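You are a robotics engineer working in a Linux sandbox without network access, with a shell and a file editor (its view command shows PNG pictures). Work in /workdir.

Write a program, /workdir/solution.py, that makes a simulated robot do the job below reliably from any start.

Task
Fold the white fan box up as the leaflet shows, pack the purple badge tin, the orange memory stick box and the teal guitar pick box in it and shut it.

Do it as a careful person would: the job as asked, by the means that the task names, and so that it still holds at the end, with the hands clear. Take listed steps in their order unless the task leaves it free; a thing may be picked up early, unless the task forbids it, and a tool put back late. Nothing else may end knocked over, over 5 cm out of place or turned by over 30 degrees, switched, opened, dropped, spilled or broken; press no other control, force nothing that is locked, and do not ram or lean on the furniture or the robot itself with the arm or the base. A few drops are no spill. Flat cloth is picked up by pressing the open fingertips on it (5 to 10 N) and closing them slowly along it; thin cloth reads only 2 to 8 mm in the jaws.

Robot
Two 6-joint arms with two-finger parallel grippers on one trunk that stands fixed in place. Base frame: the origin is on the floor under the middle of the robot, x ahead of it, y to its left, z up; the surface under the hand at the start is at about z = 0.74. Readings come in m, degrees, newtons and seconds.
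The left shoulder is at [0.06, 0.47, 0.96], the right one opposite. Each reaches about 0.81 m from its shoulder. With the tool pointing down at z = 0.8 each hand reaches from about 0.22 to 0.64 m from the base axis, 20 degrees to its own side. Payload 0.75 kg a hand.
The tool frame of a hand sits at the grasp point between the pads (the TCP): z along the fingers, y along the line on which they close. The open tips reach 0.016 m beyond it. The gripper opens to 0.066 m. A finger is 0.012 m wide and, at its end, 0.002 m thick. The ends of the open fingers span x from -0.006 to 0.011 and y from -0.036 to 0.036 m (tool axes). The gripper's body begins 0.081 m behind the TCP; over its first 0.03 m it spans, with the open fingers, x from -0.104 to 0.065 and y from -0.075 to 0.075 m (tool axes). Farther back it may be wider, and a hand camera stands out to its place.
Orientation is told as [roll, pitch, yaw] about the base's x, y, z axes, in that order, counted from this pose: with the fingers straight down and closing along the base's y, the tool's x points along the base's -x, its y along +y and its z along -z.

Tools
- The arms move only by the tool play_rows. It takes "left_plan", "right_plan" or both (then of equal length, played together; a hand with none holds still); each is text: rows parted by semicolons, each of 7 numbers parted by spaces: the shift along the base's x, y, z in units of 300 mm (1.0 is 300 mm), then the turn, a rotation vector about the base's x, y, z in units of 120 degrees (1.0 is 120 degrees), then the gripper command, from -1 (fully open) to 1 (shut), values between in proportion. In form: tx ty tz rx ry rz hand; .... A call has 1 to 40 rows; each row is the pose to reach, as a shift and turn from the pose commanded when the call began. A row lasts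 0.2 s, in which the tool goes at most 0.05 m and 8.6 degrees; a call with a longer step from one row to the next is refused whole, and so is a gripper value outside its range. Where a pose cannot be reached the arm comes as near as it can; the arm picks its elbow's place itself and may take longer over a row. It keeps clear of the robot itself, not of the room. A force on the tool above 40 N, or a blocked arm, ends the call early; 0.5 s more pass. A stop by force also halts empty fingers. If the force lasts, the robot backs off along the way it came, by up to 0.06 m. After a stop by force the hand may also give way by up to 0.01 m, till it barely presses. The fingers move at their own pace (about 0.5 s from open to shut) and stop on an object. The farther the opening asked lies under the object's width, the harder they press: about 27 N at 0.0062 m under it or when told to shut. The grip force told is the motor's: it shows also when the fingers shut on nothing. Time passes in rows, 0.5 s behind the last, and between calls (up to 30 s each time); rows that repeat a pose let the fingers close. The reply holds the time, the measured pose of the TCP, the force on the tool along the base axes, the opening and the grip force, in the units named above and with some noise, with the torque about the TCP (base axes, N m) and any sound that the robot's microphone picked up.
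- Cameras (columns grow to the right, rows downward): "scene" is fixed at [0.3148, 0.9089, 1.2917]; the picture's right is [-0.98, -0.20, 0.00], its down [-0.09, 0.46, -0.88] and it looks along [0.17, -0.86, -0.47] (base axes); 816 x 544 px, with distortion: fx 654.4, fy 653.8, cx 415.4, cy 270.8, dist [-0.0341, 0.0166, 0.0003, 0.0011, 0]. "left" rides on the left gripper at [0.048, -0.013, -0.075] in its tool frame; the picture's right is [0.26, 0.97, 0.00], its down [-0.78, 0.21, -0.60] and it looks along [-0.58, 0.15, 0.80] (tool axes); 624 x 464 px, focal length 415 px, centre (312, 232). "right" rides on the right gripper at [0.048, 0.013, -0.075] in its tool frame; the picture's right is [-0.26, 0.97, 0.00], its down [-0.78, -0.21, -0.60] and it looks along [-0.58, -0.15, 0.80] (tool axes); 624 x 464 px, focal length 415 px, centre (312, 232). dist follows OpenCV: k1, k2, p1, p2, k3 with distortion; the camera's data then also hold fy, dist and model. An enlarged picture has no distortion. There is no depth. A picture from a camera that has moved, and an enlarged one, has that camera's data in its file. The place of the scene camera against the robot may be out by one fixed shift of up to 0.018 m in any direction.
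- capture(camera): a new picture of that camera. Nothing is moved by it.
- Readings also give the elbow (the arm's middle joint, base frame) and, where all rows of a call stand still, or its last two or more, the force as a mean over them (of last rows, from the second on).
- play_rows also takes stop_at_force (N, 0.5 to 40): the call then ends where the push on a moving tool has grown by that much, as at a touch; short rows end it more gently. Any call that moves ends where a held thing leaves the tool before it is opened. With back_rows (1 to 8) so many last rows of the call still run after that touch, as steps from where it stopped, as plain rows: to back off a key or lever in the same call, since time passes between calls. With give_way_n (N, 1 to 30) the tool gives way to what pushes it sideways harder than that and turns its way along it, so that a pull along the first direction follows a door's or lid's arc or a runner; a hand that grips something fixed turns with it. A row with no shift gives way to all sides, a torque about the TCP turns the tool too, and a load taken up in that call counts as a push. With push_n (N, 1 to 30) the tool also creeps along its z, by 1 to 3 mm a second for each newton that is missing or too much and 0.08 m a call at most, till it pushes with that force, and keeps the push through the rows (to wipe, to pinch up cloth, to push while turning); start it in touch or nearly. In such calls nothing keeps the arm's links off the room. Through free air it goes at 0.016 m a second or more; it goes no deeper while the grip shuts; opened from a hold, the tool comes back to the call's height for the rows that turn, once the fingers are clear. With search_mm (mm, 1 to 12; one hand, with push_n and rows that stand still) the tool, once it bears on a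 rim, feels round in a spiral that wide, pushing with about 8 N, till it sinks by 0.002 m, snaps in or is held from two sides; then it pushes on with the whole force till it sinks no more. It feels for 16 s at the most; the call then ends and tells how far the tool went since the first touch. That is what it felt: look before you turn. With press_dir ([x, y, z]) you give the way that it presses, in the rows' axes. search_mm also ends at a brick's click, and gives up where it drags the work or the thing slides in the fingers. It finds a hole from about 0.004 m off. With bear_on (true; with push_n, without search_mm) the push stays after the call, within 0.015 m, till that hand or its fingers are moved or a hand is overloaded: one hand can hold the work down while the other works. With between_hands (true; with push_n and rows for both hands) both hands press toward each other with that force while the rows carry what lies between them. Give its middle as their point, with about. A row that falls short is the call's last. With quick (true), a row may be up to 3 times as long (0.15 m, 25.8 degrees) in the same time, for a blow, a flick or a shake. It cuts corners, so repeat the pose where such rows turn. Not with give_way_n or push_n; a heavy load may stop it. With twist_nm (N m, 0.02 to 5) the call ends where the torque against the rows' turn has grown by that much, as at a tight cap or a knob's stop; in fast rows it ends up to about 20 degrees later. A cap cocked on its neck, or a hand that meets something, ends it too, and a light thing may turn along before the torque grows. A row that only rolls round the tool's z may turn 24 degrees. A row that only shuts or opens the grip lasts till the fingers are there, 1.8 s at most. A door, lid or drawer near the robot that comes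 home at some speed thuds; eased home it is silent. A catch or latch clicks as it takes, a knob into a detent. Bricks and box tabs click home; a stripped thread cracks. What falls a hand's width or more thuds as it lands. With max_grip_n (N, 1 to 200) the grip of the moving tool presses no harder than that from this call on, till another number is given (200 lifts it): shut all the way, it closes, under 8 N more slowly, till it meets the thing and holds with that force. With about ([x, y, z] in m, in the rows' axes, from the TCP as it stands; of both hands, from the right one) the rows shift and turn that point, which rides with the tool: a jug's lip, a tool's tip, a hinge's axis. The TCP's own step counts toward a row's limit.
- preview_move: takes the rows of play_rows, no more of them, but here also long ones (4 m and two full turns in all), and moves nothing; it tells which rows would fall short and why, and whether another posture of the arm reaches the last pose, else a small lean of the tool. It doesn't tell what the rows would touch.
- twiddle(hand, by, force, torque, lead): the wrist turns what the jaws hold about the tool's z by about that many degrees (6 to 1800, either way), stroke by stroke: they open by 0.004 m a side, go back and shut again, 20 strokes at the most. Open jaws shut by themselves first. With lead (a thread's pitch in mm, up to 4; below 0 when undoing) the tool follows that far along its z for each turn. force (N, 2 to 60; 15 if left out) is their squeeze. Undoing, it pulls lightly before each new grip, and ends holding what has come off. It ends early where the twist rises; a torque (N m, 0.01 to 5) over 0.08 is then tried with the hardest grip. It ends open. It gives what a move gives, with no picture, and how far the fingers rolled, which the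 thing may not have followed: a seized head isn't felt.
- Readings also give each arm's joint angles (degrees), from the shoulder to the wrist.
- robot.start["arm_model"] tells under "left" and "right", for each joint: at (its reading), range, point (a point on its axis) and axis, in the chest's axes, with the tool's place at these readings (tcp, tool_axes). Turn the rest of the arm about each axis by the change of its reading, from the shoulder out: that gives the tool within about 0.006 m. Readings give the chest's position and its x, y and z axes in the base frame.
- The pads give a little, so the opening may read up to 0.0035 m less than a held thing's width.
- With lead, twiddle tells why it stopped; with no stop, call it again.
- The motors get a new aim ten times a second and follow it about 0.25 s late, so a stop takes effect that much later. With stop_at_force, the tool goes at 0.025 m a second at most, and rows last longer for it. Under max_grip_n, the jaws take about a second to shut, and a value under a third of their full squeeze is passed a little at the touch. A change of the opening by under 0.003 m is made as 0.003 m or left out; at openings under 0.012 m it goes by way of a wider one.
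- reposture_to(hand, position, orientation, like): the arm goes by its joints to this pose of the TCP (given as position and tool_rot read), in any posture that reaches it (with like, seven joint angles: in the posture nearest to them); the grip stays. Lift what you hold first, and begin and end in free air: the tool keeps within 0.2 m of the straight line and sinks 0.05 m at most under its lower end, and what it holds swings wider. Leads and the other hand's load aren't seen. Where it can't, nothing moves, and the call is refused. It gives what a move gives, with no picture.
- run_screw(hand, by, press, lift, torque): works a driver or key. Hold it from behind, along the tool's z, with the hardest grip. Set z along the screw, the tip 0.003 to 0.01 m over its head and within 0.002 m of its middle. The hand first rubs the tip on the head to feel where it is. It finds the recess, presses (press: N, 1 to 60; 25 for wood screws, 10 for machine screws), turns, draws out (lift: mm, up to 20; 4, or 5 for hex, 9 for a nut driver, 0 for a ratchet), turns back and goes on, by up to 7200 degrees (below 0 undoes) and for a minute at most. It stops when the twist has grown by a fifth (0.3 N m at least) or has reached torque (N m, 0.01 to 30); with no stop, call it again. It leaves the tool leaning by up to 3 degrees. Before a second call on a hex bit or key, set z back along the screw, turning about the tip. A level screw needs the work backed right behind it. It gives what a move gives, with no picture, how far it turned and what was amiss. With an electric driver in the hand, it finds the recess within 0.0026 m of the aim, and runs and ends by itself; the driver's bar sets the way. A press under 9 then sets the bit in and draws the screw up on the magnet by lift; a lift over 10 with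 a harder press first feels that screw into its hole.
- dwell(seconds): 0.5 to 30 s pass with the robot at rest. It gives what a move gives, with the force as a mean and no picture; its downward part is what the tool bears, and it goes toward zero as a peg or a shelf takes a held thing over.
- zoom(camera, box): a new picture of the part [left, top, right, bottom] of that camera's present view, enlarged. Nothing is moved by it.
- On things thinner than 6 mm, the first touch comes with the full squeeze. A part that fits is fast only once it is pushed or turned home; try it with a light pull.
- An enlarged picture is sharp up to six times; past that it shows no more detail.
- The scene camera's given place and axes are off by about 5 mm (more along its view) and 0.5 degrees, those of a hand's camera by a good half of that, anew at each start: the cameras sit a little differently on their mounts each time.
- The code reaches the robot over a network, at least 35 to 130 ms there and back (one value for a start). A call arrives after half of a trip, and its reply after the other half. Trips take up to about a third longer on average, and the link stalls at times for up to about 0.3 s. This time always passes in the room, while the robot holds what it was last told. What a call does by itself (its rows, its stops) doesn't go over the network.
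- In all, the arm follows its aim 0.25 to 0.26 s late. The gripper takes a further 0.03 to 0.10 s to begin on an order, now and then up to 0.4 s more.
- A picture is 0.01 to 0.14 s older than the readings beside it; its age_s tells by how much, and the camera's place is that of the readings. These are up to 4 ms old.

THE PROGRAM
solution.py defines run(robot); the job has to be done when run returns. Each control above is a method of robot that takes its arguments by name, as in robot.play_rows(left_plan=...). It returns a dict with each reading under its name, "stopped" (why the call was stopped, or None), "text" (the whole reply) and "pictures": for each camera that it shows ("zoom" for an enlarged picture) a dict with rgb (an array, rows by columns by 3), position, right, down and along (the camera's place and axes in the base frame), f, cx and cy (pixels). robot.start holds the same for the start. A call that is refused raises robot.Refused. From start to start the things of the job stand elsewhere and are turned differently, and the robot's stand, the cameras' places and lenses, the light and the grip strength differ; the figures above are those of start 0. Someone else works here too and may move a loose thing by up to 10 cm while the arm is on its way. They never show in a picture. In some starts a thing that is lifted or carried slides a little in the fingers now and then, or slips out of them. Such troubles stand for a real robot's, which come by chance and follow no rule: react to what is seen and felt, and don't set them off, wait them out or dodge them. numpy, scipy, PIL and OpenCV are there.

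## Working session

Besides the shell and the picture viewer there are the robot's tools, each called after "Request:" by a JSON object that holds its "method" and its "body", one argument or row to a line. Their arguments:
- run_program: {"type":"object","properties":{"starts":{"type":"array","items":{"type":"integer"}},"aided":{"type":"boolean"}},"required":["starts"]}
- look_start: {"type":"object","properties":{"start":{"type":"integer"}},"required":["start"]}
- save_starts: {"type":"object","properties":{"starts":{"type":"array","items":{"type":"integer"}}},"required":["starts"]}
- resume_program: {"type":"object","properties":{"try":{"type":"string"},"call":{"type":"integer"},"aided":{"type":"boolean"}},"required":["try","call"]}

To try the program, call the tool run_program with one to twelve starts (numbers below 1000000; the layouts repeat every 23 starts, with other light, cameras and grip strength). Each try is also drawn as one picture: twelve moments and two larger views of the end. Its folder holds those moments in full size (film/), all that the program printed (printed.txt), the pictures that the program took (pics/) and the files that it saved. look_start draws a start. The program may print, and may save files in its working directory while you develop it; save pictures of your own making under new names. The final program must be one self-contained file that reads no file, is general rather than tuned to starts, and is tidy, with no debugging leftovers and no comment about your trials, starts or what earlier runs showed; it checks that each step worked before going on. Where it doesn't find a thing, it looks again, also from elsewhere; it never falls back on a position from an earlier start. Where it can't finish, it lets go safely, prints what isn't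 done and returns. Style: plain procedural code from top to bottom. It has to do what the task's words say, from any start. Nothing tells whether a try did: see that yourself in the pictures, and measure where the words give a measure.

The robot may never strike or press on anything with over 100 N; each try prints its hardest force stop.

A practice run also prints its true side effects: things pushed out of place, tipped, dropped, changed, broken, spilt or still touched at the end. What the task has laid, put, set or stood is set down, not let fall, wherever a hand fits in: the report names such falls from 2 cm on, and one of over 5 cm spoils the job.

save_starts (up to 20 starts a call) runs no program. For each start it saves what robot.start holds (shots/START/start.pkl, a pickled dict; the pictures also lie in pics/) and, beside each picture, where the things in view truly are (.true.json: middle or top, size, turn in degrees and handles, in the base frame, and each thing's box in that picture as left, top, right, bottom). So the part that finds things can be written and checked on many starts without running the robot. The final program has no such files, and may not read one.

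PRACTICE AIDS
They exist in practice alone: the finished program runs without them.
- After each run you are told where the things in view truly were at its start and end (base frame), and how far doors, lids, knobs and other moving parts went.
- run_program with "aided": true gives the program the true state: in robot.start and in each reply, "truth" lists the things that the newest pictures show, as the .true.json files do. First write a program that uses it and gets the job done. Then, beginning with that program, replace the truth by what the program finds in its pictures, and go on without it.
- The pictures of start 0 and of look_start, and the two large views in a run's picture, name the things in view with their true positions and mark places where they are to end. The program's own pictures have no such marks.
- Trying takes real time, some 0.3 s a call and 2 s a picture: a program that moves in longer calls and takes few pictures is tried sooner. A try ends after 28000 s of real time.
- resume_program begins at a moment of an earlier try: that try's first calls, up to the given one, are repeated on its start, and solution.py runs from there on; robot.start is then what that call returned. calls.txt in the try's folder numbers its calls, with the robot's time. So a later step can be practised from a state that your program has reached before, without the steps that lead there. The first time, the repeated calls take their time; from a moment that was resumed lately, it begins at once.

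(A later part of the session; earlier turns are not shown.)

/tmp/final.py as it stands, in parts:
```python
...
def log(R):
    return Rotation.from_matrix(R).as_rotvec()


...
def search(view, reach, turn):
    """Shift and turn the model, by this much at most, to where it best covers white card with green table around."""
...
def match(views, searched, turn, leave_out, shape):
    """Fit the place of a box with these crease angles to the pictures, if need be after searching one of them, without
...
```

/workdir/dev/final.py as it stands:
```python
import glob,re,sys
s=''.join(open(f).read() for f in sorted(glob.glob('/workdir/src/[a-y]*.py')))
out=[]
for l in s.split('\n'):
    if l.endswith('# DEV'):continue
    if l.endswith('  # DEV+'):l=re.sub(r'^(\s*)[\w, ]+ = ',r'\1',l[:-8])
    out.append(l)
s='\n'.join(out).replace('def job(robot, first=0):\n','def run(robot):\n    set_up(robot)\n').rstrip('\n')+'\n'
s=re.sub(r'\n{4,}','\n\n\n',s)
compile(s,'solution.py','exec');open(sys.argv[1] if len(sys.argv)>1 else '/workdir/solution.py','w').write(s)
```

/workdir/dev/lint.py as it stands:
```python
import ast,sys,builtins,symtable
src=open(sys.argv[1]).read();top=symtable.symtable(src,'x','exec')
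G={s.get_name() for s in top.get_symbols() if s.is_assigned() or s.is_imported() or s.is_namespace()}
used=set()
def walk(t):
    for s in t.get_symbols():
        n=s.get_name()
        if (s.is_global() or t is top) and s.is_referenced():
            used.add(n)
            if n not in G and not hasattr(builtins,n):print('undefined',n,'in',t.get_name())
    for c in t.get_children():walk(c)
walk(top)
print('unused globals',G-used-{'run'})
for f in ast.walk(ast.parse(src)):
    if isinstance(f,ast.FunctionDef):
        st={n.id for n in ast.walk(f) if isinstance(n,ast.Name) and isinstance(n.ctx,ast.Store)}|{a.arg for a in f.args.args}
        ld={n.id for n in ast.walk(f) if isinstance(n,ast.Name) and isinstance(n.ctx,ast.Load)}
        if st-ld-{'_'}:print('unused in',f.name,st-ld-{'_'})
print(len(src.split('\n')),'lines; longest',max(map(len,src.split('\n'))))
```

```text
truly, parts that move: white fan box inner wall turns from 90 (shut) to 0 (open) degrees: 0 at the start, 0 to 119.4 on the way, 93.1 at the end; white fan box right front ear turns from 90 (shut) to 0 (open) degrees: -0 at the start, -29.9 to 157.2 on the way, 89.6 at the end; white fan box wall top turns from 90 (shut) to 0 (open) degrees: -0 at the start, -0 to 88.9 on the way, 87.1 at the end; white fan box front wall turns from 90 (shut) to 0 (open) degrees: -0 at the start, -0.1 to 91.1 on the way, 89.4 at the end; white fan box right side turns from 90 (shut) to 0 (open) degrees: 0 at the start, 0 to 149.9 on the way, 89.2 at the end; white fan box left front ear turns from 90 (shut) to 0 (open) degrees: -0 at the start, -29.4 to 153.5 on the way, 89.6 at the end; white fan box left side turns from 90 (shut) to 0 (open) degrees: 0 at the start, 0 to 149.8 on the way, 89.2 at the end; white fan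 box right back ear turns from 90 (shut) to 0 (open) degrees: 0 at the start, -30.1 to 155 on the way, 89.4 at the end
The box is folded, packed and shut.

start 116: the program ran to its end; ended at 1192 s after 705 calls; force stops 3, the hardest at 46 N; side effects: none; picture: runs/136_start116/film.png
truly, at the start (base frame, m): white fan box middle [0.438, 0.235, 0.741], turned -79.0 degrees; purple badge tin middle [0.374, -0.086, 0.758], turned -118.0 degrees; white fan box inside top [0.439, 0.235, 0.743], turned -79.0 degrees; orange memory stick box middle [0.422, -0.151, 0.757], turned -137.0 degrees; teal guitar pick box middle [0.491, -0.189, 0.757], turned -121.0 degrees; white fan box inner wall middle [0.297, 0.208, 0.741], turned to 0.0 degrees (shut 90.0, open 0.0); white fan box wall top middle [0.322, 0.213, 0.741], turned to -0.0 degrees (shut 90.0, open 0.0); white fan box right front ear middle [0.365, 0.11, 0.741], turned to -0.0 degrees (shut 90.0, open 0.0); white fan box front wall middle [0.347, 0.218, 0.741], turned to -0.0 degrees (shut 90.0, open 0.0); brown goods board middle [0.428, -0.143, 0.744], turned -130.0 degrees; white fan box right side middle [0.458, 0.128, 0.741], turned to 0.0 degrees (shut 90.0, open 0.0); white fan box left front ear middle [0.325, 0.325, 0.741], turned to -0.0 degrees (shut 90.0, open 0.0); white fan box left side middle [0.417, 0.342, 0.741], turned to 0.0 degrees (shut 90.0, open 0.0); white fan box right back ear middle [0.548, 0.145, 0.741], turned to 0.0 degrees (shut 90.0, open 0.0); white fan box back wall middle [0.528, 0.252, 0.741], turned to -0.0 degrees (shut 90.0, open 0.0); white fan box left back ear middle [0.507, 0.359, 0.741], turned to 0.0 degrees (shut 90.0, open 0.0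)
truly, at the end (base frame, m): white fan box middle [0.385, 0.185, 0.741], turned -19.0 degrees; white fan box inside top [0.386, 0.186, 0.743], turned -19.0 degrees; white fan box left back ear middle [0.349, 0.267, 0.764], turned to 89.3 degrees (shut 90.0, open 0.0); white fan box left lid wing middle [0.31, 0.216, 0.769], turned to 93.7 degrees (shut 90.0, open 0.0); white fan box left side middle [0.303, 0.213, 0.764], turned to 89.2 degrees (shut 90.0, open 0.0); white fan box lid middle [0.388, 0.192, 0.786], turned to 93.1 degrees (shut 90.0, open 0.0); white fan box back wall middle [0.408, 0.251, 0.764], turned to 87.2 degrees (shut 90.0, open 0.0); white fan box left front ear middle [0.309, 0.142, 0.764], turned to 89.6 degrees (shut 90.0, open 0.0); white fan box wall top middle [0.364, 0.122, 0.787], turned to 88.5 degrees (shut 90.0, open 0.0); white fan box lid flap middle [0.366, 0.13, 0.768], turned to 84.9 degrees (shut 90.0, open 0.0); white fan box inner wall middle [0.365, 0.126, 0.765], turned to 92.0 degrees (shut 90.0, open 0.0); white fan box front wall middle [0.363, 0.119, 0.764], turned to 89.4 degrees (shut 90.0, open 0.0); white fan box right lid wing middle [0.463, 0.162, 0.769], turned to 93.2 degrees (shut 90.0, open 0.0); white fan box right side middle [0.467, 0.156, 0.764], turned to 89.2 degrees (shut 90.0, open 0.0)
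truly, parts that move: white fan box inner wall turns from 90 (shut) to 0 (open) degrees: 0 at the start, 0 to 121.5 on the way, 92 at the end; white fan box wall top turns from 90 (shut) to 0 (open) degrees: -0 at the start, -0 to 89.9 on the way, 88.5 at the end; white fan box right front ear turns from 90 (shut) to 0 (open) degrees: -0 at the start, -30.5 to 157.6 on the way, 89.6 at the end; white fan box front wall turns from 90 (shut) to 0 (open) degrees: -0 at the start, -0.1 to 90.9 on the way, 89.4 at the end; white fan box right side turns from 90 (shut) to 0 (open) degrees: 0 at the start, 0 to 149.9 on the way, 89.2 at the end; white fan box left front ear turns from 90 (shut) to 0 (open) degrees: -0 at the start, -32.5 to 157.6 on the way, 89.6 at the end; white fan box left side turns from 90 (shut) to 0 (open) degrees: 0 at the start, 0 to 150.5 on the way, 89.2 at the end; white fan box right back ear turns from 90 (shut) to 0 (open) degrees: 0 at the start, -30.8 to 154.3 on the way, 89.3 at the end
The box is folded, packed and shut.

start 117: the program ran to its end; ended at 1351 s after 772 calls; force stops 4, the hardest at 52 N; side effects: none; picture: runs/136_start117/film.png
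truly, at the start (base frame, m): white fan box middle [0.523, 0.173, 0.741], turned 3.0 degrees; purple badge tin middle [0.491, -0.126, 0.758], turned 162.0 degrees; white fan box inside top [0.523, 0.175, 0.743], turned 3.0 degrees; orange memory stick box middle [0.435, -0.183, 0.757], turned 143.0 degrees; teal guitar pick box middle [0.409, -0.258, 0.757], turned 159.0 degrees; brown goods board middle [0.443, -0.188, 0.744], turned 150.0 degrees; white fan box left side middle [0.414, 0.168, 0.741], turned to 0.0 degrees (shut 90.0, open 0.0); white fan box left front ear middle [0.42, 0.074, 0.741], turned to -0.0 degrees (shut 90.0, open 0.0); white fan box left back ear middle [0.41, 0.259, 0.741], turned to 0.0 degrees (shut 90.0, open 0.0); white fan box inner wall middle [0.531, 0.031, 0.741], turned to 0.0 degrees (shut 90.0, open 0.0); white fan box wall top middle [0.53, 0.056, 0.741], turned to -0.0 degrees (shut 90.0, open 0.0); white fan box front wall middle [0.528, 0.082, 0.741], turned to -0.0 degrees (shut 90.0, open 0.0); white fan box left lid wing middle [0.415, 0.349, 0.741], turned to 0.0 degrees (shut 90.0, open 0.0); white fan box back wall middle [0.518, 0.265, 0.741], turned to -0.0 degrees (shut 90.0, open 0.0); white fan box lid middle [0.514, 0.351, 0.741], turned to 0.0 degrees (shut 90.0, open 0.0); yellow kids t-shirt middle [0.683, -0.286, 0.772], its own corners (two of the hem, then the upper outer ends) [[0.604, -0.29, 0.741], [0.676, -0.282, 0.741], [0.732, -0.384, 0.741], [0.628, -0.209, 0.741]], the middle of its top edge [0.767, -0.308, 0.745], 20% lying open
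truly, at the end (base frame, m): white fan box middle [0.384, 0.185, 0.741], turned -17.0 degrees; white fan box inside top [0.385, 0.186, 0.743], turned -17.0 degrees; white fan box left back ear middle [0.345, 0.266, 0.764], turned to 89.3 degrees (shut 90.0, open 0.0); white fan box left lid wing middle [0.309, 0.213, 0.77], turned to 94.2 degrees (shut 90.0, open 0.0); white fan box left side middle [0.302, 0.21, 0.764], turned to 89.3 degrees (shut 90.0, open 0.0); white fan box back wall middle [0.405, 0.252, 0.764], turned to 87.2 degrees (shut 90.0, open 0.0); white fan box lid middle [0.387, 0.191, 0.786], turned to 92.9 degrees (shut 90.0, open 0.0); white fan box wall top middle [0.365, 0.122, 0.787], turned to 86.7 degrees (shut 90.0, open 0.0); white fan box left front ear middle [0.309, 0.139, 0.764], turned to 89.6 degrees (shut 90.0, open 0.0); white fan box lid flap middle [0.367, 0.129, 0.768], turned to 86.5 degrees (shut 90.0, open 0.0); white fan box inner wall middle [0.366, 0.125, 0.765], turned to 92.6 degrees (shut 90.0, open 0.0); white fan box right lid wing middle [0.463, 0.165, 0.77], turned to 95.3 degrees (shut 90.0, open 0.0); white fan box front wall middle [0.364, 0.118, 0.764], turned to 89.4 degrees (shut 90.0, open 0.0); white fan box right side middle [0.467, 0.159, 0.764], turned to 89.2 degrees (shut 90.0, open 0.0)
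truly, parts that move: white fan box left side turns from 90 (shut) to 0 (open) degrees: 0 at the start, 0 to 151 on the way, 89.3 at the end; white fan box left front ear turns from 90 (shut) to 0 (open) degrees: -0 at the start, -34.5 to 154.8 on the way, 89.6 at the end; white fan box left back ear turns from 90 (shut) to 0 (open) degrees: 0 at the start, -34.9 to 155.7 on the way, 89.3 at the end; white fan box inner wall turns from 90 (shut) to 0 (open) degrees: 0 at the start, 0 to 119.9 on the way, 92.6 at the end; white fan box wall top turns from 90 (shut) to 0 (open) degrees: -0 at the start, -0 to 89.1 on the way, 86.7 at the end; white fan box front wall turns from 90 (shut) to 0 (open) degrees: -0 at the start, -0.1 to 93 on the way, 89.4 at the end; white fan box left lid wing turns from 90 (shut) to 0 (open) degrees: 0 at the start, 0 to 168.9 on the way, 94.2 at the end; white fan box back wall turns from 90 (shut) to 0 (open) degrees: -0 at the start, -0.5 to 90.6 on the way, 87.2 at the end
The box is folded, packed and shut.

start 119: the program ran to its end; ended at 1223 s after 707 calls; force stops 0; side effects: none; picture: runs/136_start119/film.png
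truly, at the start (base frame, m): white fan box middle [0.446, 0.179, 0.741], turned -59.0 degrees; purple badge tin middle [0.446, -0.276, 0.758], turned 47.0 degrees; white fan box inside top [0.447, 0.18, 0.743], turned -59.0 degrees; orange memory stick box middle [0.418, -0.201, 0.757], turned 28.0 degrees; teal guitar pick box middle [0.36, -0.146, 0.757], turned 44.0 degrees; brown goods board middle [0.41, -0.207, 0.744], turned 35.0 degrees; yellow kids t-shirt middle [0.683, -0.286, 0.772], its own corners (two of the hem, then the upper outer ends) [[0.604, -0.29, 0.741], [0.676, -0.282, 0.741], [0.732, -0.384, 0.741], [0.628, -0.209, 0.741]], the middle of its top edge [0.767, -0.308, 0.745], 20% lying open; white fan box inner wall middle [0.323, 0.106, 0.741], turned to 0.0 degrees (shut 90.0, open 0.0); white fan box wall top middle [0.344, 0.119, 0.741], turned to -0.0 degrees (shut 90.0, open 0.0); white fan box front wall middle [0.367, 0.132, 0.741], turned to -0.0 degrees (shut 90.0, open 0.0); white fan box right front ear middle [0.42, 0.037, 0.741], turned to -0.0 degrees (shut 90.0, open 0.0); white fan box left front ear middle [0.309, 0.225, 0.741], turned to -0.0 degrees (shut 90.0, open 0.0); white fan box right side middle [0.501, 0.085, 0.741], turned to 0.0 degrees (shut 90.0, open 0.0); white fan box left side middle [0.39, 0.273, 0.741], turned to 0.0 degrees (shut 90.0, open 0.0); white fan box back wall middle [0.525, 0.226, 0.741], turned to -0.0 degrees (shut 90.0, open 0.0); white fan box right back ear middle [0.58, 0.132, 0.741], turned to 0.0 degrees (shut 90.0, open 0.0)
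truly, at the end (base frame, m): white fan box middle [0.394, 0.18, 0.741], turned -18.0 degrees; white fan box inside top [0.395, 0.182, 0.743], turned -18.0 degrees; white fan box left back ear middle [0.356, 0.262, 0.764], turned to 89.3 degrees (shut 90.0, open 0.0); white fan box left lid wing middle [0.318, 0.21, 0.769], turned to 91.8 degrees (shut 90.0, open 0.0); white fan box left side middle [0.312, 0.207, 0.764], turned to 89.3 degrees (shut 90.0, open 0.0); white fan box back wall middle [0.416, 0.247, 0.764], turned to 87.2 degrees (shut 90.0, open 0.0); white fan box lid middle [0.396, 0.187, 0.786], turned to 93.1 degrees (shut 90.0, open 0.0); white fan box wall top middle [0.374, 0.117, 0.787], turned to 87.6 degrees (shut 90.0, open 0.0); white fan box lid flap middle [0.376, 0.125, 0.768], turned to 86.3 degrees (shut 90.0, open 0.0); white fan box inner wall middle [0.375, 0.121, 0.765], turned to 91.6 degrees (shut 90.0, open 0.0); white fan box front wall middle [0.373, 0.114, 0.764], turned to 89.4 degrees (shut 90.0, open 0.0); white fan box right lid wing middle [0.472, 0.159, 0.769], turned to 94.0 degrees (shut 90.0, open 0.0); white fan box right side middle [0.477, 0.153, 0.764], turned to 89.2 degrees (shut 90.0, open 0.0)
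truly, parts that move: white fan box inner wall turns from 90 (shut) to 0 (open) degrees: 0 at the start, 0 to 116.8 on the way, 91.6 at the end; white fan box wall top turns from 90 (shut) to 0 (open) degrees: -0 at the start, -0 to 89.7 on the way, 87.6 at the end; white fan box front wall turns from 90 (shut) to 0 (open) degrees: -0 at the start, -0.1 to 91 on the way, 89.4 at the end; white fan box right front ear turns from 90 (shut) to 0 (open) degrees: -0 at the start, -29.8 to 157.2 on the way, 89.6 at the end; white fan box left front ear turns from 90 (shut) to 0 (open) degrees: -0 at the start, -29.4 to 156.3 on the way, 89.6 at the end; white fan box right side turns from 90 (shut) to 0 (open) degrees: 0 at the start, 0 to 149.7 on the way, 89.2 at the end; white fan box left side turns from 90 (shut) to 0 (open) degrees: 0 at the start, 0 to 149.5 on the way, 89.3 at the end; white fan box back wall turns from 90 (shut) to 0 (open) degrees: -0 at the start, -0.5 to 90.6 on the way, 87.2 at the end
The box is folded, packed and shut.

start 122: the program ran to its end; ended at 1320 s after 771 calls; force stops 3, the hardest at 40 N; side effects: none; picture: runs/136_start122/film.png
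truly, at the start (base frame, m): white fan box middle [0.492, 0.216, 0.741], turned 8.0 degrees; purple badge tin middle [0.543, -0.205, 0.758], turned 97.0 degrees; white fan box inside top [0.492, 0.218, 0.743], turned 8.0 degrees; orange memory stick box middle [0.467, -0.178, 0.757], turned 78.0 degrees; teal guitar pick box middle [0.388, -0.186, 0.757], turned 94.0 degrees; white fan box left side middle [0.384, 0.2, 0.741], turned to 0.0 degrees (shut 90.0, open 0.0); brown goods board middle [0.466, -0.188, 0.744], turned 85.0 degrees; white fan box left front ear middle [0.398, 0.107, 0.741], turned to -0.0 degrees (shut 90.0, open 0.0); white fan box left back ear middle [0.371, 0.29, 0.741], turned to 0.0 degrees (shut 90.0, open 0.0); white fan box front wall middle [0.505, 0.125, 0.741], turned to -0.0 degrees (shut 90.0, open 0.0); white fan box wall top middle [0.509, 0.099, 0.741], turned to -0.0 degrees (shut 90.0, open 0.0); white fan box back wall middle [0.479, 0.307, 0.741], turned to -0.0 degrees (shut 90.0, open 0.0); white fan box inner wall middle [0.513, 0.074, 0.741], turned to 0.0 degrees (shut 90.0, open 0.0); white fan box left lid wing middle [0.368, 0.381, 0.741], turned to 0.0 degrees (shut 90.0, open 0.0); white fan box lid middle [0.466, 0.392, 0.741], turned to 0.0 degrees (shut 90.0, open 0.0); white fan box right side middle [0.6, 0.232, 0.741], turned to 0.0 degrees (shut 90.0, open 0.0)
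truly, at the end (base frame, m): white fan box middle [0.396, 0.184, 0.741], turned -19.0 degrees; white fan box inside top [0.396, 0.186, 0.743], turned -19.0 degrees; white fan box left back ear middle [0.359, 0.266, 0.764], turned to 89.3 degrees (shut 90.0, open 0.0); white fan box left lid wing middle [0.32, 0.215, 0.769], turned to 92.6 degrees (shut 90.0, open 0.0); white fan box left side middle [0.313, 0.212, 0.764], turned to 89.2 degrees (shut 90.0, open 0.0); white fan box lid middle [0.398, 0.191, 0.786], turned to 93.2 degrees (shut 90.0, open 0.0); white fan box back wall middle [0.418, 0.251, 0.764], turned to 87.2 degrees (shut 90.0, open 0.0); white fan box left front ear middle [0.319, 0.141, 0.764], turned to 89.6 degrees (shut 90.0, open 0.0); white fan box wall top middle [0.374, 0.122, 0.787], turned to 88.4 degrees (shut 90.0, open 0.0); white fan box lid flap middle [0.377, 0.129, 0.768], turned to 85.2 degrees (shut 90.0, open 0.0); white fan box inner wall middle [0.375, 0.125, 0.765], turned to 91.9 degrees (shut 90.0, open 0.0); white fan box front wall middle [0.373, 0.119, 0.764], turned to 89.4 degrees (shut 90.0, open 0.0); white fan box right lid wing middle [0.474, 0.162, 0.769], turned to 92.3 degrees (shut 90.0, open 0.0); white fan box right side middle [0.478, 0.156, 0.764], turned to 89.2 degrees (shut 90.0, open 0.0)
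truly, parts that move: white fan box left side turns from 90 (shut) to 0 (open) degrees: 0 at the start, 0 to 149.9 on the way, 89.2 at the end; white fan box left front ear turns from 90 (shut) to 0 (open) degrees: -0 at the start, -30.3 to 155.5 on the way, 89.6 at the end; white fan box left back ear turns from 90 (shut) to 0 (open) degrees: 0 at the start, -30.5 to 156.4 on the way, 89.3 at the end; white fan box front wall turns from 90 (shut) to 0 (open) degrees: -0 at the start, -0.1 to 91.1 on the way, 89.4 at the end; white fan box wall top turns from 90 (shut) to 0 (open) degrees: -0 at the start, -0 to 89.7 on the way, 88.4 at the end; white fan box back wall turns from 90 (shut) to 0 (open) degrees: -0 at the start, -0.6 to 90.6 on the way, 87.2 at the end; white fan box inner wall turns from 90 (shut) to 0 (open) degrees: 0 at the start, 0 to 121.6 on the way, 91.9 at the end; white fan box left lid wing turns from 90 (shut) to 0 (open) degrees: 0 at the start, 0 to 168.6 on the way, 92.6 at the end
The box is folded, packed and shut.

start 124: the program ran to its end; ended at 1330 s after 772 calls; force stops 3, the hardest at 45 N; side effects: none; picture: runs/136_start124/film.png
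truly, at the start (base frame, m): white fan box middle [0.512, 0.195, 0.741], turned 0.0 degrees; purple badge tin middle [0.342, -0.202, 0.758], turned -13.0 degrees; white fan box inside top [0.512, 0.196, 0.743], turned 0.0 degrees; orange memory stick box middle [0.394, -0.14, 0.757], turned -32.0 degrees; teal guitar pick box middle [0.413, -0.063, 0.757], turned -16.0 degrees; white fan box left front ear middle [0.404, 0.1, 0.741], turned to -0.0 degrees (shut 90.0, open 0.0); white fan box left side middle [0.403, 0.194, 0.741], turned to 0.0 degrees (shut 90.0, open 0.0); brown goods board middle [0.384, -0.135, 0.744], turned -25.0 degrees; white fan box left back ear middle [0.402, 0.285, 0.741], turned to 0.0 degrees (shut 90.0, open 0.0); white fan box front wall middle [0.513, 0.103, 0.741], turned to -0.0 degrees (shut 90.0, open 0.0); white fan box wall top middle [0.513, 0.077, 0.741], turned to -0.0 degrees (shut 90.0, open 0.0); white fan box inner wall middle [0.513, 0.052, 0.741], turned to 0.0 degrees (shut 90.0, open 0.0); white fan box back wall middle [0.511, 0.287, 0.741], turned to -0.0 degrees (shut 90.0, open 0.0); white fan box left lid wing middle [0.412, 0.375, 0.741], turned to 0.0 degrees (shut 90.0, open 0.0); white fan box right front ear middle [0.622, 0.101, 0.741], turned to -0.0 degrees (shut 90.0, open 0.0); white fan box right side middle [0.621, 0.196, 0.741], turned to 0.0 degrees (shut 90.0, open 0.0)
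truly, at the end (base frame, m): white fan box middle [0.389, 0.19, 0.741], turned -18.0 degrees; white fan box inside top [0.389, 0.191, 0.743], turned -18.0 degrees; white fan box left lid wing middle [0.313, 0.219, 0.769], turned to 93.1 degrees (shut 90.0, open 0.0); white fan box left side middle [0.306, 0.217, 0.764], turned to 89.2 degrees (shut 90.0, open 0.0); white fan box lid middle [0.391, 0.197, 0.786], turned to 93.1 degrees (shut 90.0, open 0.0); white fan box back wall middle [0.411, 0.257, 0.764], turned to 87.2 degrees (shut 90.0, open 0.0); white fan box wall top middle [0.368, 0.127, 0.787], turned to 88.9 degrees (shut 90.0, open 0.0); white fan box lid flap middle [0.371, 0.134, 0.768], turned to 85.0 degrees (shut 90.0, open 0.0); white fan box inner wall middle [0.369, 0.13, 0.764], turned to 91.5 degrees (shut 90.0, open 0.0); white fan box front wall middle [0.367, 0.124, 0.764], turned to 89.4 degrees (shut 90.0, open 0.0); white fan box right lid wing middle [0.468, 0.169, 0.769], turned to 90.8 degrees (shut 90.0, open 0.0); white fan box right side middle [0.471, 0.163, 0.764], turned to 89.2 degrees (shut 90.0, open 0.0)
truly, parts that move: white fan box left front ear turns from 90 (shut) to 0 (open) degrees: -0 at the start, -29.4 to 155.4 on the way, 89.6 at the end; white fan box left side turns from 90 (shut) to 0 (open) degrees: 0 at the start, 0 to 149.8 on the way, 89.2 at the end; white fan box left back ear turns from 90 (shut) to 0 (open) degrees: 0 at the start, -29.6 to 154.9 on the way, 89.3 at the end; white fan box front wall turns from 90 (shut) to 0 (open) degrees: -0 at the start, -0.1 to 91.1 on the way, 89.4 at the end; white fan box wall top turns from 90 (shut) to 0 (open) degrees: -0 at the start, -0 to 90.2 on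 the way, 88.9 at the end; white fan box inner wall turns from 90 (shut) to 0 (open) degrees: 0 at the start, 0 to 113.2 on the way, 91.5 at the end; white fan box back wall turns from 90 (shut) to 0 (open) degrees: -0 at the start, -1.2 to 90.6 on the way, 87.2 at the end; white fan box left lid wing turns from 90 (shut) to 0 (open) degrees: 0 at the start, 0 to 168.8 on the way, 93.1 at the end
The box is folded, packed and shut.

start 152: the program ran to its end; ended at 1289 s after 710 calls; force stops 1, the hardest at 46 N; side effects: none; picture: runs/136_start152/film.png
truly, at the start (base frame, m): white fan box middle [0.319, 0.133, 0.741], turned -73.0 degrees; purple badge tin middle [0.589, -0.166, 0.758], turned 64.0 degrees; white fan box inside top [0.32, 0.134, 0.743], turned -73.0 degrees; orange memory stick box middle [0.539, -0.102, 0.757], turned 45.0 degrees; teal guitar pick box middle [0.468, -0.066, 0.757], turned 61.0 degrees; white fan box front wall middle [0.231, 0.107, 0.741], turned to -0.0 degrees (shut 90.0, open 0.0); white fan box wall top middle [0.206, 0.099, 0.741], turned to -0.0 degrees (shut 90.0, open 0.0); white fan box right front ear middle [0.26, 0.002, 0.741], turned to -0.0 degrees (shut 90.0, open 0.0); white fan box right side middle [0.35, 0.029, 0.741], turned to 0.0 degrees (shut 90.0, open 0.0); white fan box inner wall middle [0.182, 0.092, 0.741], turned to -0.0 degrees (shut 90.0, open 0.0); brown goods board middle [0.533, -0.11, 0.744], turned 52.0 degrees; white fan box left front ear middle [0.197, 0.21, 0.741], turned to -0.0 degrees (shut 90.0, open 0.0); white fan box back wall middle [0.407, 0.16, 0.741], turned to -0.0 degrees (shut 90.0, open 0.0); white fan box left side middle [0.287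, 0.238, 0.741], turned to 0.0 degrees (shut 90.0, open 0.0); white fan box right back ear middle [0.438, 0.055, 0.741], turned to 0.0 degrees (shut 90.0, open 0.0); white fan box left back ear middle [0.375, 0.264, 0.741], turned to 0.0 degrees (shut 90.0, open 0.0)
truly, at the end (base frame, m): white fan box middle [0.378, 0.182, 0.741], turned -19.0 degrees; white fan box inside top [0.378, 0.184, 0.743], turned -19.0 degrees; white fan box left lid wing middle [0.303, 0.213, 0.769], turned to 93.7 degrees (shut 90.0, open 0.0); white fan box left side middle [0.296, 0.211, 0.764], turned to 89.2 degrees (shut 90.0, open 0.0); white fan box lid middle [0.38, 0.189, 0.786], turned to 92.9 degrees (shut 90.0, open 0.0); white fan box back wall middle [0.401, 0.248, 0.764], turned to 87.2 degrees (shut 90.0, open 0.0); white fan box wall top middle [0.356, 0.12, 0.787], turned to 88.2 degrees (shut 90.0, open 0.0); white fan box left front ear middle [0.301, 0.139, 0.764], turned to 89.6 degrees (shut 90.0, open 0.0); white fan box lid flap middle [0.358, 0.127, 0.768], turned to 85.1 degrees (shut 90.0, open 0.0); white fan box inner wall middle [0.357, 0.123, 0.765], turned to 92.4 degrees (shut 90.0, open 0.0); white fan box front wall middle [0.355, 0.117, 0.764], turned to 89.4 degrees (shut 90.0, open 0.0); white fan box right lid wing middle [0.455, 0.159, 0.769], turned to 93.6 degrees (shut 90.0, open 0.0); white fan box right side middle [0.46, 0.153, 0.764], turned to 89.2 degrees (shut 90.0, open 0.0); white fan box right front ear middle [0.411, 0.1, 0.764], turned to 89.6 degrees (shut 90.0, open 0.0)
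truly, parts that move: white fan box front wall turns from 90 (shut) to 0 (open) degrees: -0 at the start, -0.1 to 91.1 on the way, 89.4 at the end; white fan box wall top turns from 90 (shut) to 0 (open) degrees: -0 at the start, -0 to 89.4 on the way, 88.2 at the end; white fan box right front ear turns from 90 (shut) to 0 (open) degrees: -0 at the start, -33.4 to 158.7 on the way, 89.6 at the end; white fan box right side turns from 90 (shut) to 0 (open) degrees: 0 at the start, 0 to 150.7 on the way, 89.2 at the end; white fan box inner wall turns from 90 (shut) to 0 (open) degrees: -0 at the start, -0 to 121.9 on the way, 92.4 at the end; white fan box left front ear turns from 90 (shut) to 0 (open) degrees: -0 at the start, -31.7 to 154.9 on the way, 89.6 at the end; white fan box back wall turns from 90 (shut) to 0 (open) degrees: -0 at the start, -0.7 to 90.6 on the way, 87.2 at the end; white fan box left side turns from 90 (shut) to 0 (open) degrees: 0 at the start, 0 to 150.2 on the way, 89.2 at the end
The box is folded, packed and shut.

start 159: the program ran to its end; ended at 1323 s after 751 calls; force stops 2, the hardest at 51 N; side effects: none; picture: runs/136_start159/film.png
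truly, at the start (base frame, m): white fan box middle [0.343, 0.154, 0.741], turned -34.0 degrees; purple badge tin middle [0.622, -0.128, 0.758], turned 74.0 degrees; white fan box inside top [0.344, 0.155, 0.743], turned -34.0 degrees; orange memory stick box middle [0.562, -0.074, 0.757], turned 55.0 degrees; teal guitar pick box middle [0.486, -0.051, 0.757], turned 71.0 degrees; white fan box lid middle [0.442, 0.303, 0.741], turned to -0.0 degrees (shut 90.0, open 0.0); white fan box back wall middle [0.394, 0.23, 0.741], turned to -0.0 degrees (shut 90.0, open 0.0); white fan box right lid wing middle [0.526, 0.25, 0.741], turned to 0.0 degrees (shut 90.0, open 0.0); white fan box lid flap middle [0.487, 0.371, 0.741], turned to 0.0 degrees (shut 90.0, open 0.0); white fan box right back ear middle [0.484, 0.17, 0.741], turned to 0.0 degrees (shut 90.0, open 0.0); white fan box left lid wing middle [0.361, 0.36, 0.741], turned to 0.0 degrees (shut 90.0, open 0.0); white fan box left back ear middle [0.303, 0.29, 0.741], turned to 0.0 degrees (shut 90.0, open 0.0); white fan box right side middle [0.434, 0.094, 0.741], turned to 0.0 degrees (shut 90.0, open 0.0); white fan box right front ear middle [0.382, 0.015, 0.741], turned to -0.0 degrees (shut 90.0, open 0.0); white fan box left side middle [0.252, 0.214, 0.741], turned to 0.0 degrees (shut 90.0, open 0.0); white fan box inner wall middle [0.264, 0.035, 0.741], turned to -0.0 degrees (shut 90.0, open 0.0)
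truly, at the end (base frame, m): white fan box middle [0.38, 0.186, 0.741], turned -19.0 degrees; white fan box inside top [0.381, 0.187, 0.743], turned -19.0 degrees; white fan box left lid wing middle [0.305, 0.216, 0.769], turned to 93.4 degrees (shut 90.0, open 0.0); white fan box left side middle [0.298, 0.214, 0.764], turned to 89.2 degrees (shut 90.0, open 0.0); white fan box lid middle [0.383, 0.193, 0.786], turned to 93.2 degrees (shut 90.0, open 0.0); white fan box back wall middle [0.403, 0.252, 0.764], turned to 87.2 degrees (shut 90.0, open 0.0); white fan box left front ear middle [0.304, 0.142, 0.764], turned to 89.6 degrees (shut 90.0, open 0.0); white fan box wall top middle [0.359, 0.123, 0.787], turned to 88.2 degrees (shut 90.0, open 0.0); white fan box lid flap middle [0.361, 0.131, 0.767], turned to 84.8 degrees (shut 90.0, open 0.0); white fan box inner wall middle [0.36, 0.126, 0.765], turned to 92.3 degrees (shut 90.0, open 0.0); white fan box front wall middle [0.358, 0.12, 0.764], turned to 89.4 degrees (shut 90.0, open 0.0); white fan box right lid wing middle [0.458, 0.164, 0.769], turned to 93.8 degrees (shut 90.0, open 0.0); white fan box right side middle [0.463, 0.158, 0.764], turned to 89.2 degrees (shut 90.0, open 0.0); white fan box right front ear middle [0.414, 0.104, 0.764], turned to 89.6 degrees (shut 90.0, open 0.0)
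truly, parts that move: white fan box lid turns from 90 (shut) to 0 (open) degrees: -0 at the start, -0.3 to 93.2 on the way, 93.2 at the end; white fan box back wall turns from 90 (shut) to 0 (open) degrees: -0 at the start, -1.6 to 90.6 on the way, 87.2 at the end; white fan box right lid wing turns from 90 (shut) to 0 (open) degrees: 0 at the start, 0 to 169.2 on the way, 93.8 at the end; white fan box lid flap turns from 90 (shut) to 0 (open) degrees: 0 at the start, -0.1 to 118.8 on the way, 84.8 at the end; white fan box right back ear turns from 90 (shut) to 0 (open) degrees: 0 at the start, -31.7 to 156.1 on the way, 89.3 at the end; white fan box left lid wing turns from 90 (shut) to 0 (open) degrees: 0 at the start, 0 to 167.8 on the way, 93.4 at the end; white fan box left back ear turns from 90 (shut) to 0 (open) degrees: 0 at the start, -27.8 to 154.7 on the way, 89.3 at the end; white fan box right side turns from 90 (shut) to 0 (open) degrees: 0 at the start, 0 to 150.2 on the way, 89.2 at the end
The box is folded, packed and shut.

start 190: the program ran to its end; ended at 1233 s after 730 calls; force stops 1, the hardest at 40 N; side effects: none; picture: runs/136_start190/film.png
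truly, at the start (base frame, m): white fan box middle [0.448, 0.164, 0.741], turned -35.0 degrees; purple badge tin middle [0.392, -0.211, 0.758], turned -60.0 degrees; white fan box inside top [0.449, 0.166, 0.743], turned -35.0 degrees; orange memory stick box middle [0.472, -0.206, 0.757], turned -79.0 degrees; teal guitar pick box middle [0.542, -0.168, 0.757], turned -63.0 degrees; white fan box left side middle [0.358, 0.227, 0.741], turned to 0.0 degrees (shut 90.0, open 0.0); white fan box left front ear middle [0.304, 0.149, 0.741], turned to -0.0 degrees (shut 90.0, open 0.0); white fan box front wall middle [0.395, 0.089, 0.741], turned to -0.0 degrees (shut 90.0, open 0.0); white fan box wall top middle [0.381, 0.068, 0.741], turned to -0.0 degrees (shut 90.0, open 0.0); white fan box left back ear middle [0.41, 0.301, 0.741], turned to 0.0 degrees (shut 90.0, open 0.0); white fan box inner wall middle [0.366, 0.047, 0.741], turned to 0.0 degrees (shut 90.0, open 0.0); white fan box back wall middle [0.5, 0.24, 0.741], turned to -0.0 degrees (shut 90.0, open 0.0); white fan box right side middle [0.537, 0.102, 0.741], turned to 0.0 degrees (shut 90.0, open 0.0); white fan box right front ear middle [0.484, 0.025, 0.741], turned to -0.0 degrees (shut 90.0, open 0.0); white fan box left lid wing middle [0.469, 0.37, 0.741], turned to 0.0 degrees (shut 90.0, open 0.0); white fan box right back ear middle [0.589, 0.177, 0.741], turned to 0.0 degrees (shut 90.0, open 0.0)
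truly, at the end (base frame, m): white fan box middle [0.38, 0.179, 0.741], turned -18.0 degrees; white fan box inside top [0.38, 0.181, 0.743], turned -18.0 degrees; white fan box left back ear middle [0.342, 0.261, 0.764], turned to 89.3 degrees (shut 90.0, open 0.0); white fan box left lid wing middle [0.303, 0.209, 0.769], turned to 89.3 degrees (shut 90.0, open 0.0); white fan box left side middle [0.297, 0.206, 0.764], turned to 89.2 degrees (shut 90.0, open 0.0); white fan box back wall middle [0.401, 0.246, 0.764], turned to 87.2 degrees (shut 90.0, open 0.0); white fan box lid middle [0.382, 0.186, 0.786], turned to 93.1 degrees (shut 90.0, open 0.0); white fan box wall top middle [0.359, 0.117, 0.787], turned to 88.1 degrees (shut 90.0, open 0.0); white fan box lid flap middle [0.362, 0.124, 0.768], turned to 84.9 degrees (shut 90.0, open 0.0); white fan box inner wall middle [0.36, 0.12, 0.765], turned to 92.5 degrees (shut 90.0, open 0.0); white fan box front wall middle [0.358, 0.113, 0.764], turned to 89.4 degrees (shut 90.0, open 0.0); white fan box right lid wing middle [0.46, 0.158, 0.769], turned to 88.1 degrees (shut 90.0, open 0.0); white fan box right side middle [0.462, 0.153, 0.764], turned to 89.2 degrees (shut 90.0, open 0.0)
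truly, parts that move: white fan box left side turns from 90 (shut) to 0 (open) degrees: 0 at the start, 0 to 149.5 on the way, 89.2 at the end; white fan box left front ear turns from 90 (shut) to 0 (open) degrees: -0 at the start, -28.6 to 157.4 on the way, 89.6 at the end; white fan box front wall turns from 90 (shut) to 0 (open) degrees: -0 at the start, -0.1 to 91 on the way, 89.4 at the end; white fan box wall top turns from 90 (shut) to 0 (open) degrees: -0 at the start, -0 to 89.4 on the way, 88.1 at the end; white fan box left back ear turns from 90 (shut) to 0 (open) degrees: 0 at the start, -28.8 to 155.9 on the way, 89.3 at the end; white fan box inner wall turns from 90 (shut) to 0 (open) degrees: 0 at the start, 0 to 121.6 on the way, 92.5 at the end; white fan box back wall turns from 90 (shut) to 0 (open) degrees: -0 at the start, -1 to 90.6 on the way, 87.2 at the end; white fan box right side turns from 90 (shut) to 0 (open) degrees: 0 at the start, 0 to 149.2 on the way, 89.2 at the end
The box is folded, packed and shut.

start 213: the program ran to its end; ended at 1350 s after 783 calls; force stops 4, the hardest at 42 N; side effects: none; picture: runs/136_start213/film.png
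truly, at the start (base frame, m): white fan box middle [0.447, 0.165, 0.741], turned -35.0 degrees; purple badge tin middle [0.392, -0.211, 0.758], turned -60.0 degrees; white fan box inside top [0.448, 0.166, 0.743], turned -35.0 degrees; orange memory stick box middle [0.472, -0.206, 0.757], turned -79.0 degrees; teal guitar pick box middle [0.542, -0.168, 0.757], turned -63.0 degrees; brown goods board middle [0.469, -0.197, 0.744], turned -72.0 degrees; white fan box left front ear middle [0.304, 0.149, 0.741], turned to -0.0 degrees (shut 90.0, open 0.0); white fan box front wall middle [0.395, 0.089, 0.741], turned to -0.0 degrees (shut 90.0, open 0.0); white fan box wall top middle [0.381, 0.068, 0.741], turned to -0.0 degrees (shut 90.0, open 0.0); white fan box inner wall middle [0.366, 0.047, 0.741], turned to 0.0 degrees (shut 90.0, open 0.0); white fan box left side middle [0.358, 0.227, 0.741], turned to 0.0 degrees (shut 90.0, open 0.0); white fan box right front ear middle [0.484, 0.025, 0.741], turned to -0.0 degrees (shut 90.0, open 0.0); white fan box left back ear middle [0.41, 0.302, 0.741], turned to 0.0 degrees (shut 90.0, open 0.0); white fan box back wall middle [0.5, 0.24, 0.741], turned to -0.0 degrees (shut 90.0, open 0.0); white fan box right side middle [0.537, 0.103, 0.741], turned to 0.0 degrees (shut 90.0, open 0.0); white fan box right back ear middle [0.589, 0.178, 0.741], turned to 0.0 degrees (shut 90.0, open 0.0)
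truly, at the end (base frame, m): white fan box middle [0.385, 0.189, 0.741], turned -17.0 degrees; white fan box inside top [0.386, 0.19, 0.743], turned -17.0 degrees; white fan box left lid wing middle [0.308, 0.217, 0.769], turned to 89.3 degrees (shut 90.0, open 0.0); white fan box left side middle [0.302, 0.215, 0.764], turned to 89.2 degrees (shut 90.0, open 0.0); white fan box lid middle [0.387, 0.196, 0.786], turned to 93.0 degrees (shut 90.0, open 0.0); white fan box back wall middle [0.406, 0.256, 0.764], turned to 87.2 degrees (shut 90.0, open 0.0); white fan box wall top middle [0.365, 0.126, 0.787], turned to 88.4 degrees (shut 90.0, open 0.0); white fan box lid flap middle [0.368, 0.133, 0.768], turned to 85.1 degrees (shut 90.0, open 0.0); white fan box inner wall middle [0.366, 0.129, 0.765], turned to 92.2 degrees (shut 90.0, open 0.0); white fan box front wall middle [0.364, 0.123, 0.764], turned to 89.4 degrees (shut 90.0, open 0.0); white fan box right lid wing middle [0.464, 0.169, 0.769], turned to 91.5 degrees (shut 90.0, open 0.0); white fan box right side middle [0.468, 0.163, 0.764], turned to 89.2 degrees (shut 90.0, open 0.0)
truly, parts that move: white fan box left front ear turns from 90 (shut) to 0 (open) degrees: -0 at the start, -33.3 to 157.5 on the way, 89.6 at the end; white fan box front wall turns from 90 (shut) to 0 (open) degrees: -0 at the start, -0.1 to 90.8 on the way, 89.4 at the end; white fan box wall top turns from 90 (shut) to 0 (open) degrees: -0 at the start, -0 to 89.5 on the way, 88.4 at the end; white fan box inner wall turns from 90 (shut) to 0 (open) degrees: 0 at the start, 0 to 121.7 on the way, 92.2 at the end; white fan box left side turns from 90 (shut) to 0 (open) degrees: 0 at the start, 0 to 150.6 on the way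, 89.2 at the end; white fan box right front ear turns from 90 (shut) to 0 (open) degrees: -0 at the start, -29.9 to 157.9 on the way, 89.6 at the end; white fan box left back ear turns from 90 (shut) to 0 (open) degrees: 0 at the start, -33.7 to 154.6 on the way, 89.4 at the end; white fan box back wall turns from 90 (shut) to 0 (open) degrees: -0 at the start, -0.7 to 90.6 on the way, 87.2 at the end
The box is folded, packed and shut.
```

```bash
cd /workdir; python3 - <<'E'
import glob,re,os
for f in sorted(glob.glob('runs/136*/log.txt')):
    s=open(f).read()
    out=[f.split('/')[1][9:],re.search(r'ledge \S+ (....?)',s).group(1)]
    out.append('st'+','.join(re.findall(r'steady rm\d+ z\S+ sh\[\S+ +(\S+)\]',s)))
    for l in s.split('\n'):
        m=re.match(r'(lid rm|off|turned|sq|in|down) ?.*?t\d+ (.*?) ?@\[(.*?)\].*?err \[(.*?)\]',l)
        if m and m.group(1) in('off','turned','in'): out.append('%s %s @%s'%(m.group(1)[:4],re.sub(r'B=\d+ ','',m.group(2)).replace('Lid','L'),m.group(3).split()[1]))
        m=re.match(r'(-\d+\.\d) t.*err \[(.*?)\]',l)
        if m: out.append('P%s z%s'%(m.group(1),m.group(2).split()[2]))
    out.append(' '.join('%.2f'%max(float(x.split('/')[0]) for x in m.split()) for m in re.findall(r' mt ([0-9./ ]+)',s.split('\ndown')[-1])))
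    out.append('LOST%d MOVED%d'%(s.count('LOST'),s.count('MOVED')))
    print(' | '.join(out)[:230])
E
cp -r src dev/src_136; python3 dev/final.py; python3 dev/lint.py solution.py; cp solution.py dev/final_137.py; diff dev/final_132.py solution.py
```

```text
112 | 0.86 | st1 | off L=46 @1 | turn L=62 tk=113 @0 | in L=76 tk=119 @-1 | P-7.1 z3 | 0.81 0.75 | LOST0 MOVED1
114 | 0.86 | st1 | off L=45 @-4 | turn L=65 tk=115 @-3 | in L=77 tk=114 @-5 | P-6.1 z2 | 0.77 0.79 | LOST0 MOVED1
115 | 0.91 | st-1 | off L=47 @-1 | turn L=64 tk=108 @-1 | in L=79 tk=107 @-2 | P-3.9 z1 | 0.76 0.65 | LOST0 MOVED0
116 | 0.90 | st0 | off L=47 @-6 | turn L=74 tk=100 @-3 | in L=83 tk=96 @-3 | P-2.0 z-2 | 0.87 0.86 | LOST0 MOVED0
117 | 0.89 | st-1 | off L=45 @-0 | turn L=65 tk=114 @0 | in L=78 tk=113 @-1 | P-6.3 z2 | 0.83 0.84 | LOST0 MOVED0
119 | 0.91 | st-0 | off L=42 @-0 | turn L=60 tk=113 @1 | in L=80 tk=110 @-3 | P-6.9 z1 | 0.89 0.89 | LOST0 MOVED1
122 | 0.96 | st-1 | off L=46 @-2 | turn L=73 tk=97 @-0 | in L=82 tk=102 @-1 | P-2.0 z-0 | 0.84 0.82 | LOST0 MOVED0
124 | 0.91 | st-2 | off L=44 @-1 | turn L=72 tk=95 @2 | in L=83 tk=92 @3 | P-2.0 z-0 | 0.72 0.64 | LOST0 MOVED0
152 | 0.86 | st-2 | off L=44 @-3 | turn L=72 tk=95 @-1 | in L=84 tk=92 @0 | P-2.0 z-2 | 0.69 0.77 | LOST0 MOVED0
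159 | 0.88 | st-0 | off L=46 @-4 | turn L=72 tk=100 @-3 | in L=81 tk=102 @-3 | P-2.0 z-0 | 0.72 0.77 | LOST0 MOVED0
190 | 0.95 | st0 | off L=45 @-4 | turn L=72 tk=98 @-0 | in L=83 tk=96 @0 | P-2.0 z0 | 0.83 0.84 | LOST0 MOVED0
213 | 0.94 | st-1 | off L=44 @-5 | turn L=71 tk=96 @-3 | in L=83 tk=92 @-2 | P-2.0 z-0 | 0.73 0.71 | LOST0 MOVED0
unused globals set()
2159 lines; longest 120
876c876
<     this u, v, would meet the ledge."""
---
>     this u, v, would meet the ledge, and shifted a little if its floor would jut out over the table's near edge."""
878c878,880
<     return next((T for T in options if off_ledge(apply(T, [*hand, 0])) > .025), options[-1])
---
>     T = next((T for T in options if off_ledge(apply(T, [*hand, 0])) > .025), options[-1])
>     juts = max(map(off_ledge, apply(T, corners((-.087, .087), (-.07, .07), (0,))))) + OVERHANG - TABLE_DEPTH
>     return pose(STATE['ledge'][0] * np.clip(juts, 0, .02)) @ T
1070c1072,1073
< LID_SHUT, LID_SPRUNG = dict(back=87, lid=92, tuck=88), dict(back=47, lid=42, tuck=65)
---
> LID_SHUT = dict(back=87, lid=92, tuck=88)
> LID_SPRUNG = [dict(back=50, lid=44, tuck=80), dict(back=52, lid=51, tuck=80), dict(back=47, lid=42, tuck=65)]
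1524a1528,1529
>     # Once let go, the box slides forwards under the left hand's push: push it back to its place.
>     follow('right', front_frame, [from_front(-.1415, .036)] * 3, push=3 * back)
1553c1558
<         BOX['angles'].update(LID_SPRUNG)
---
>         BOX['angles'].update(LID_SPRUNG[0])
1561c1566
<     BOX['pose'] = BOX['pose'] @ pose([0, -.008, 0])  # the push on its back wall slides the box forwards
---
>     BOX['pose'] = BOX['pose'] @ pose([0, -.003, 0])  # the push on its back wall slides the box forwards
2000c2005
<             haul([place(*FOR_WINGS)])
---
>             haul([station(*FOR_WINGS)])
2089a2095
>     BOX['angles'].update(dict.fromkeys(HELD_BY_FRONT, 89), **WALL_ROLLED)
2091,2092c2097,2098
<     sprung = [dict(back=b, lid=a, tuck=t) for b in range(20, 60, 3) for a in range(32, 51, 3) for t in (15, 40, 65)]
<     likeliest(sight([0, 0, .02], ['back'], shapes=[LID_SHUT] * may_lie + [LID_SPRUNG]), lying * may_lie + sprung)
---
>     sprung = [dict(back=b, lid=a, tuck=t) for b in range(20, 60, 3) for a in range(32, 55, 3) for t in (15, 40, 65, 80)]
>     likeliest(sight([0, 0, .02], ['back'], shapes=[LID_SHUT] * may_lie + LID_SPRUNG), lying * may_lie + sprung)
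```

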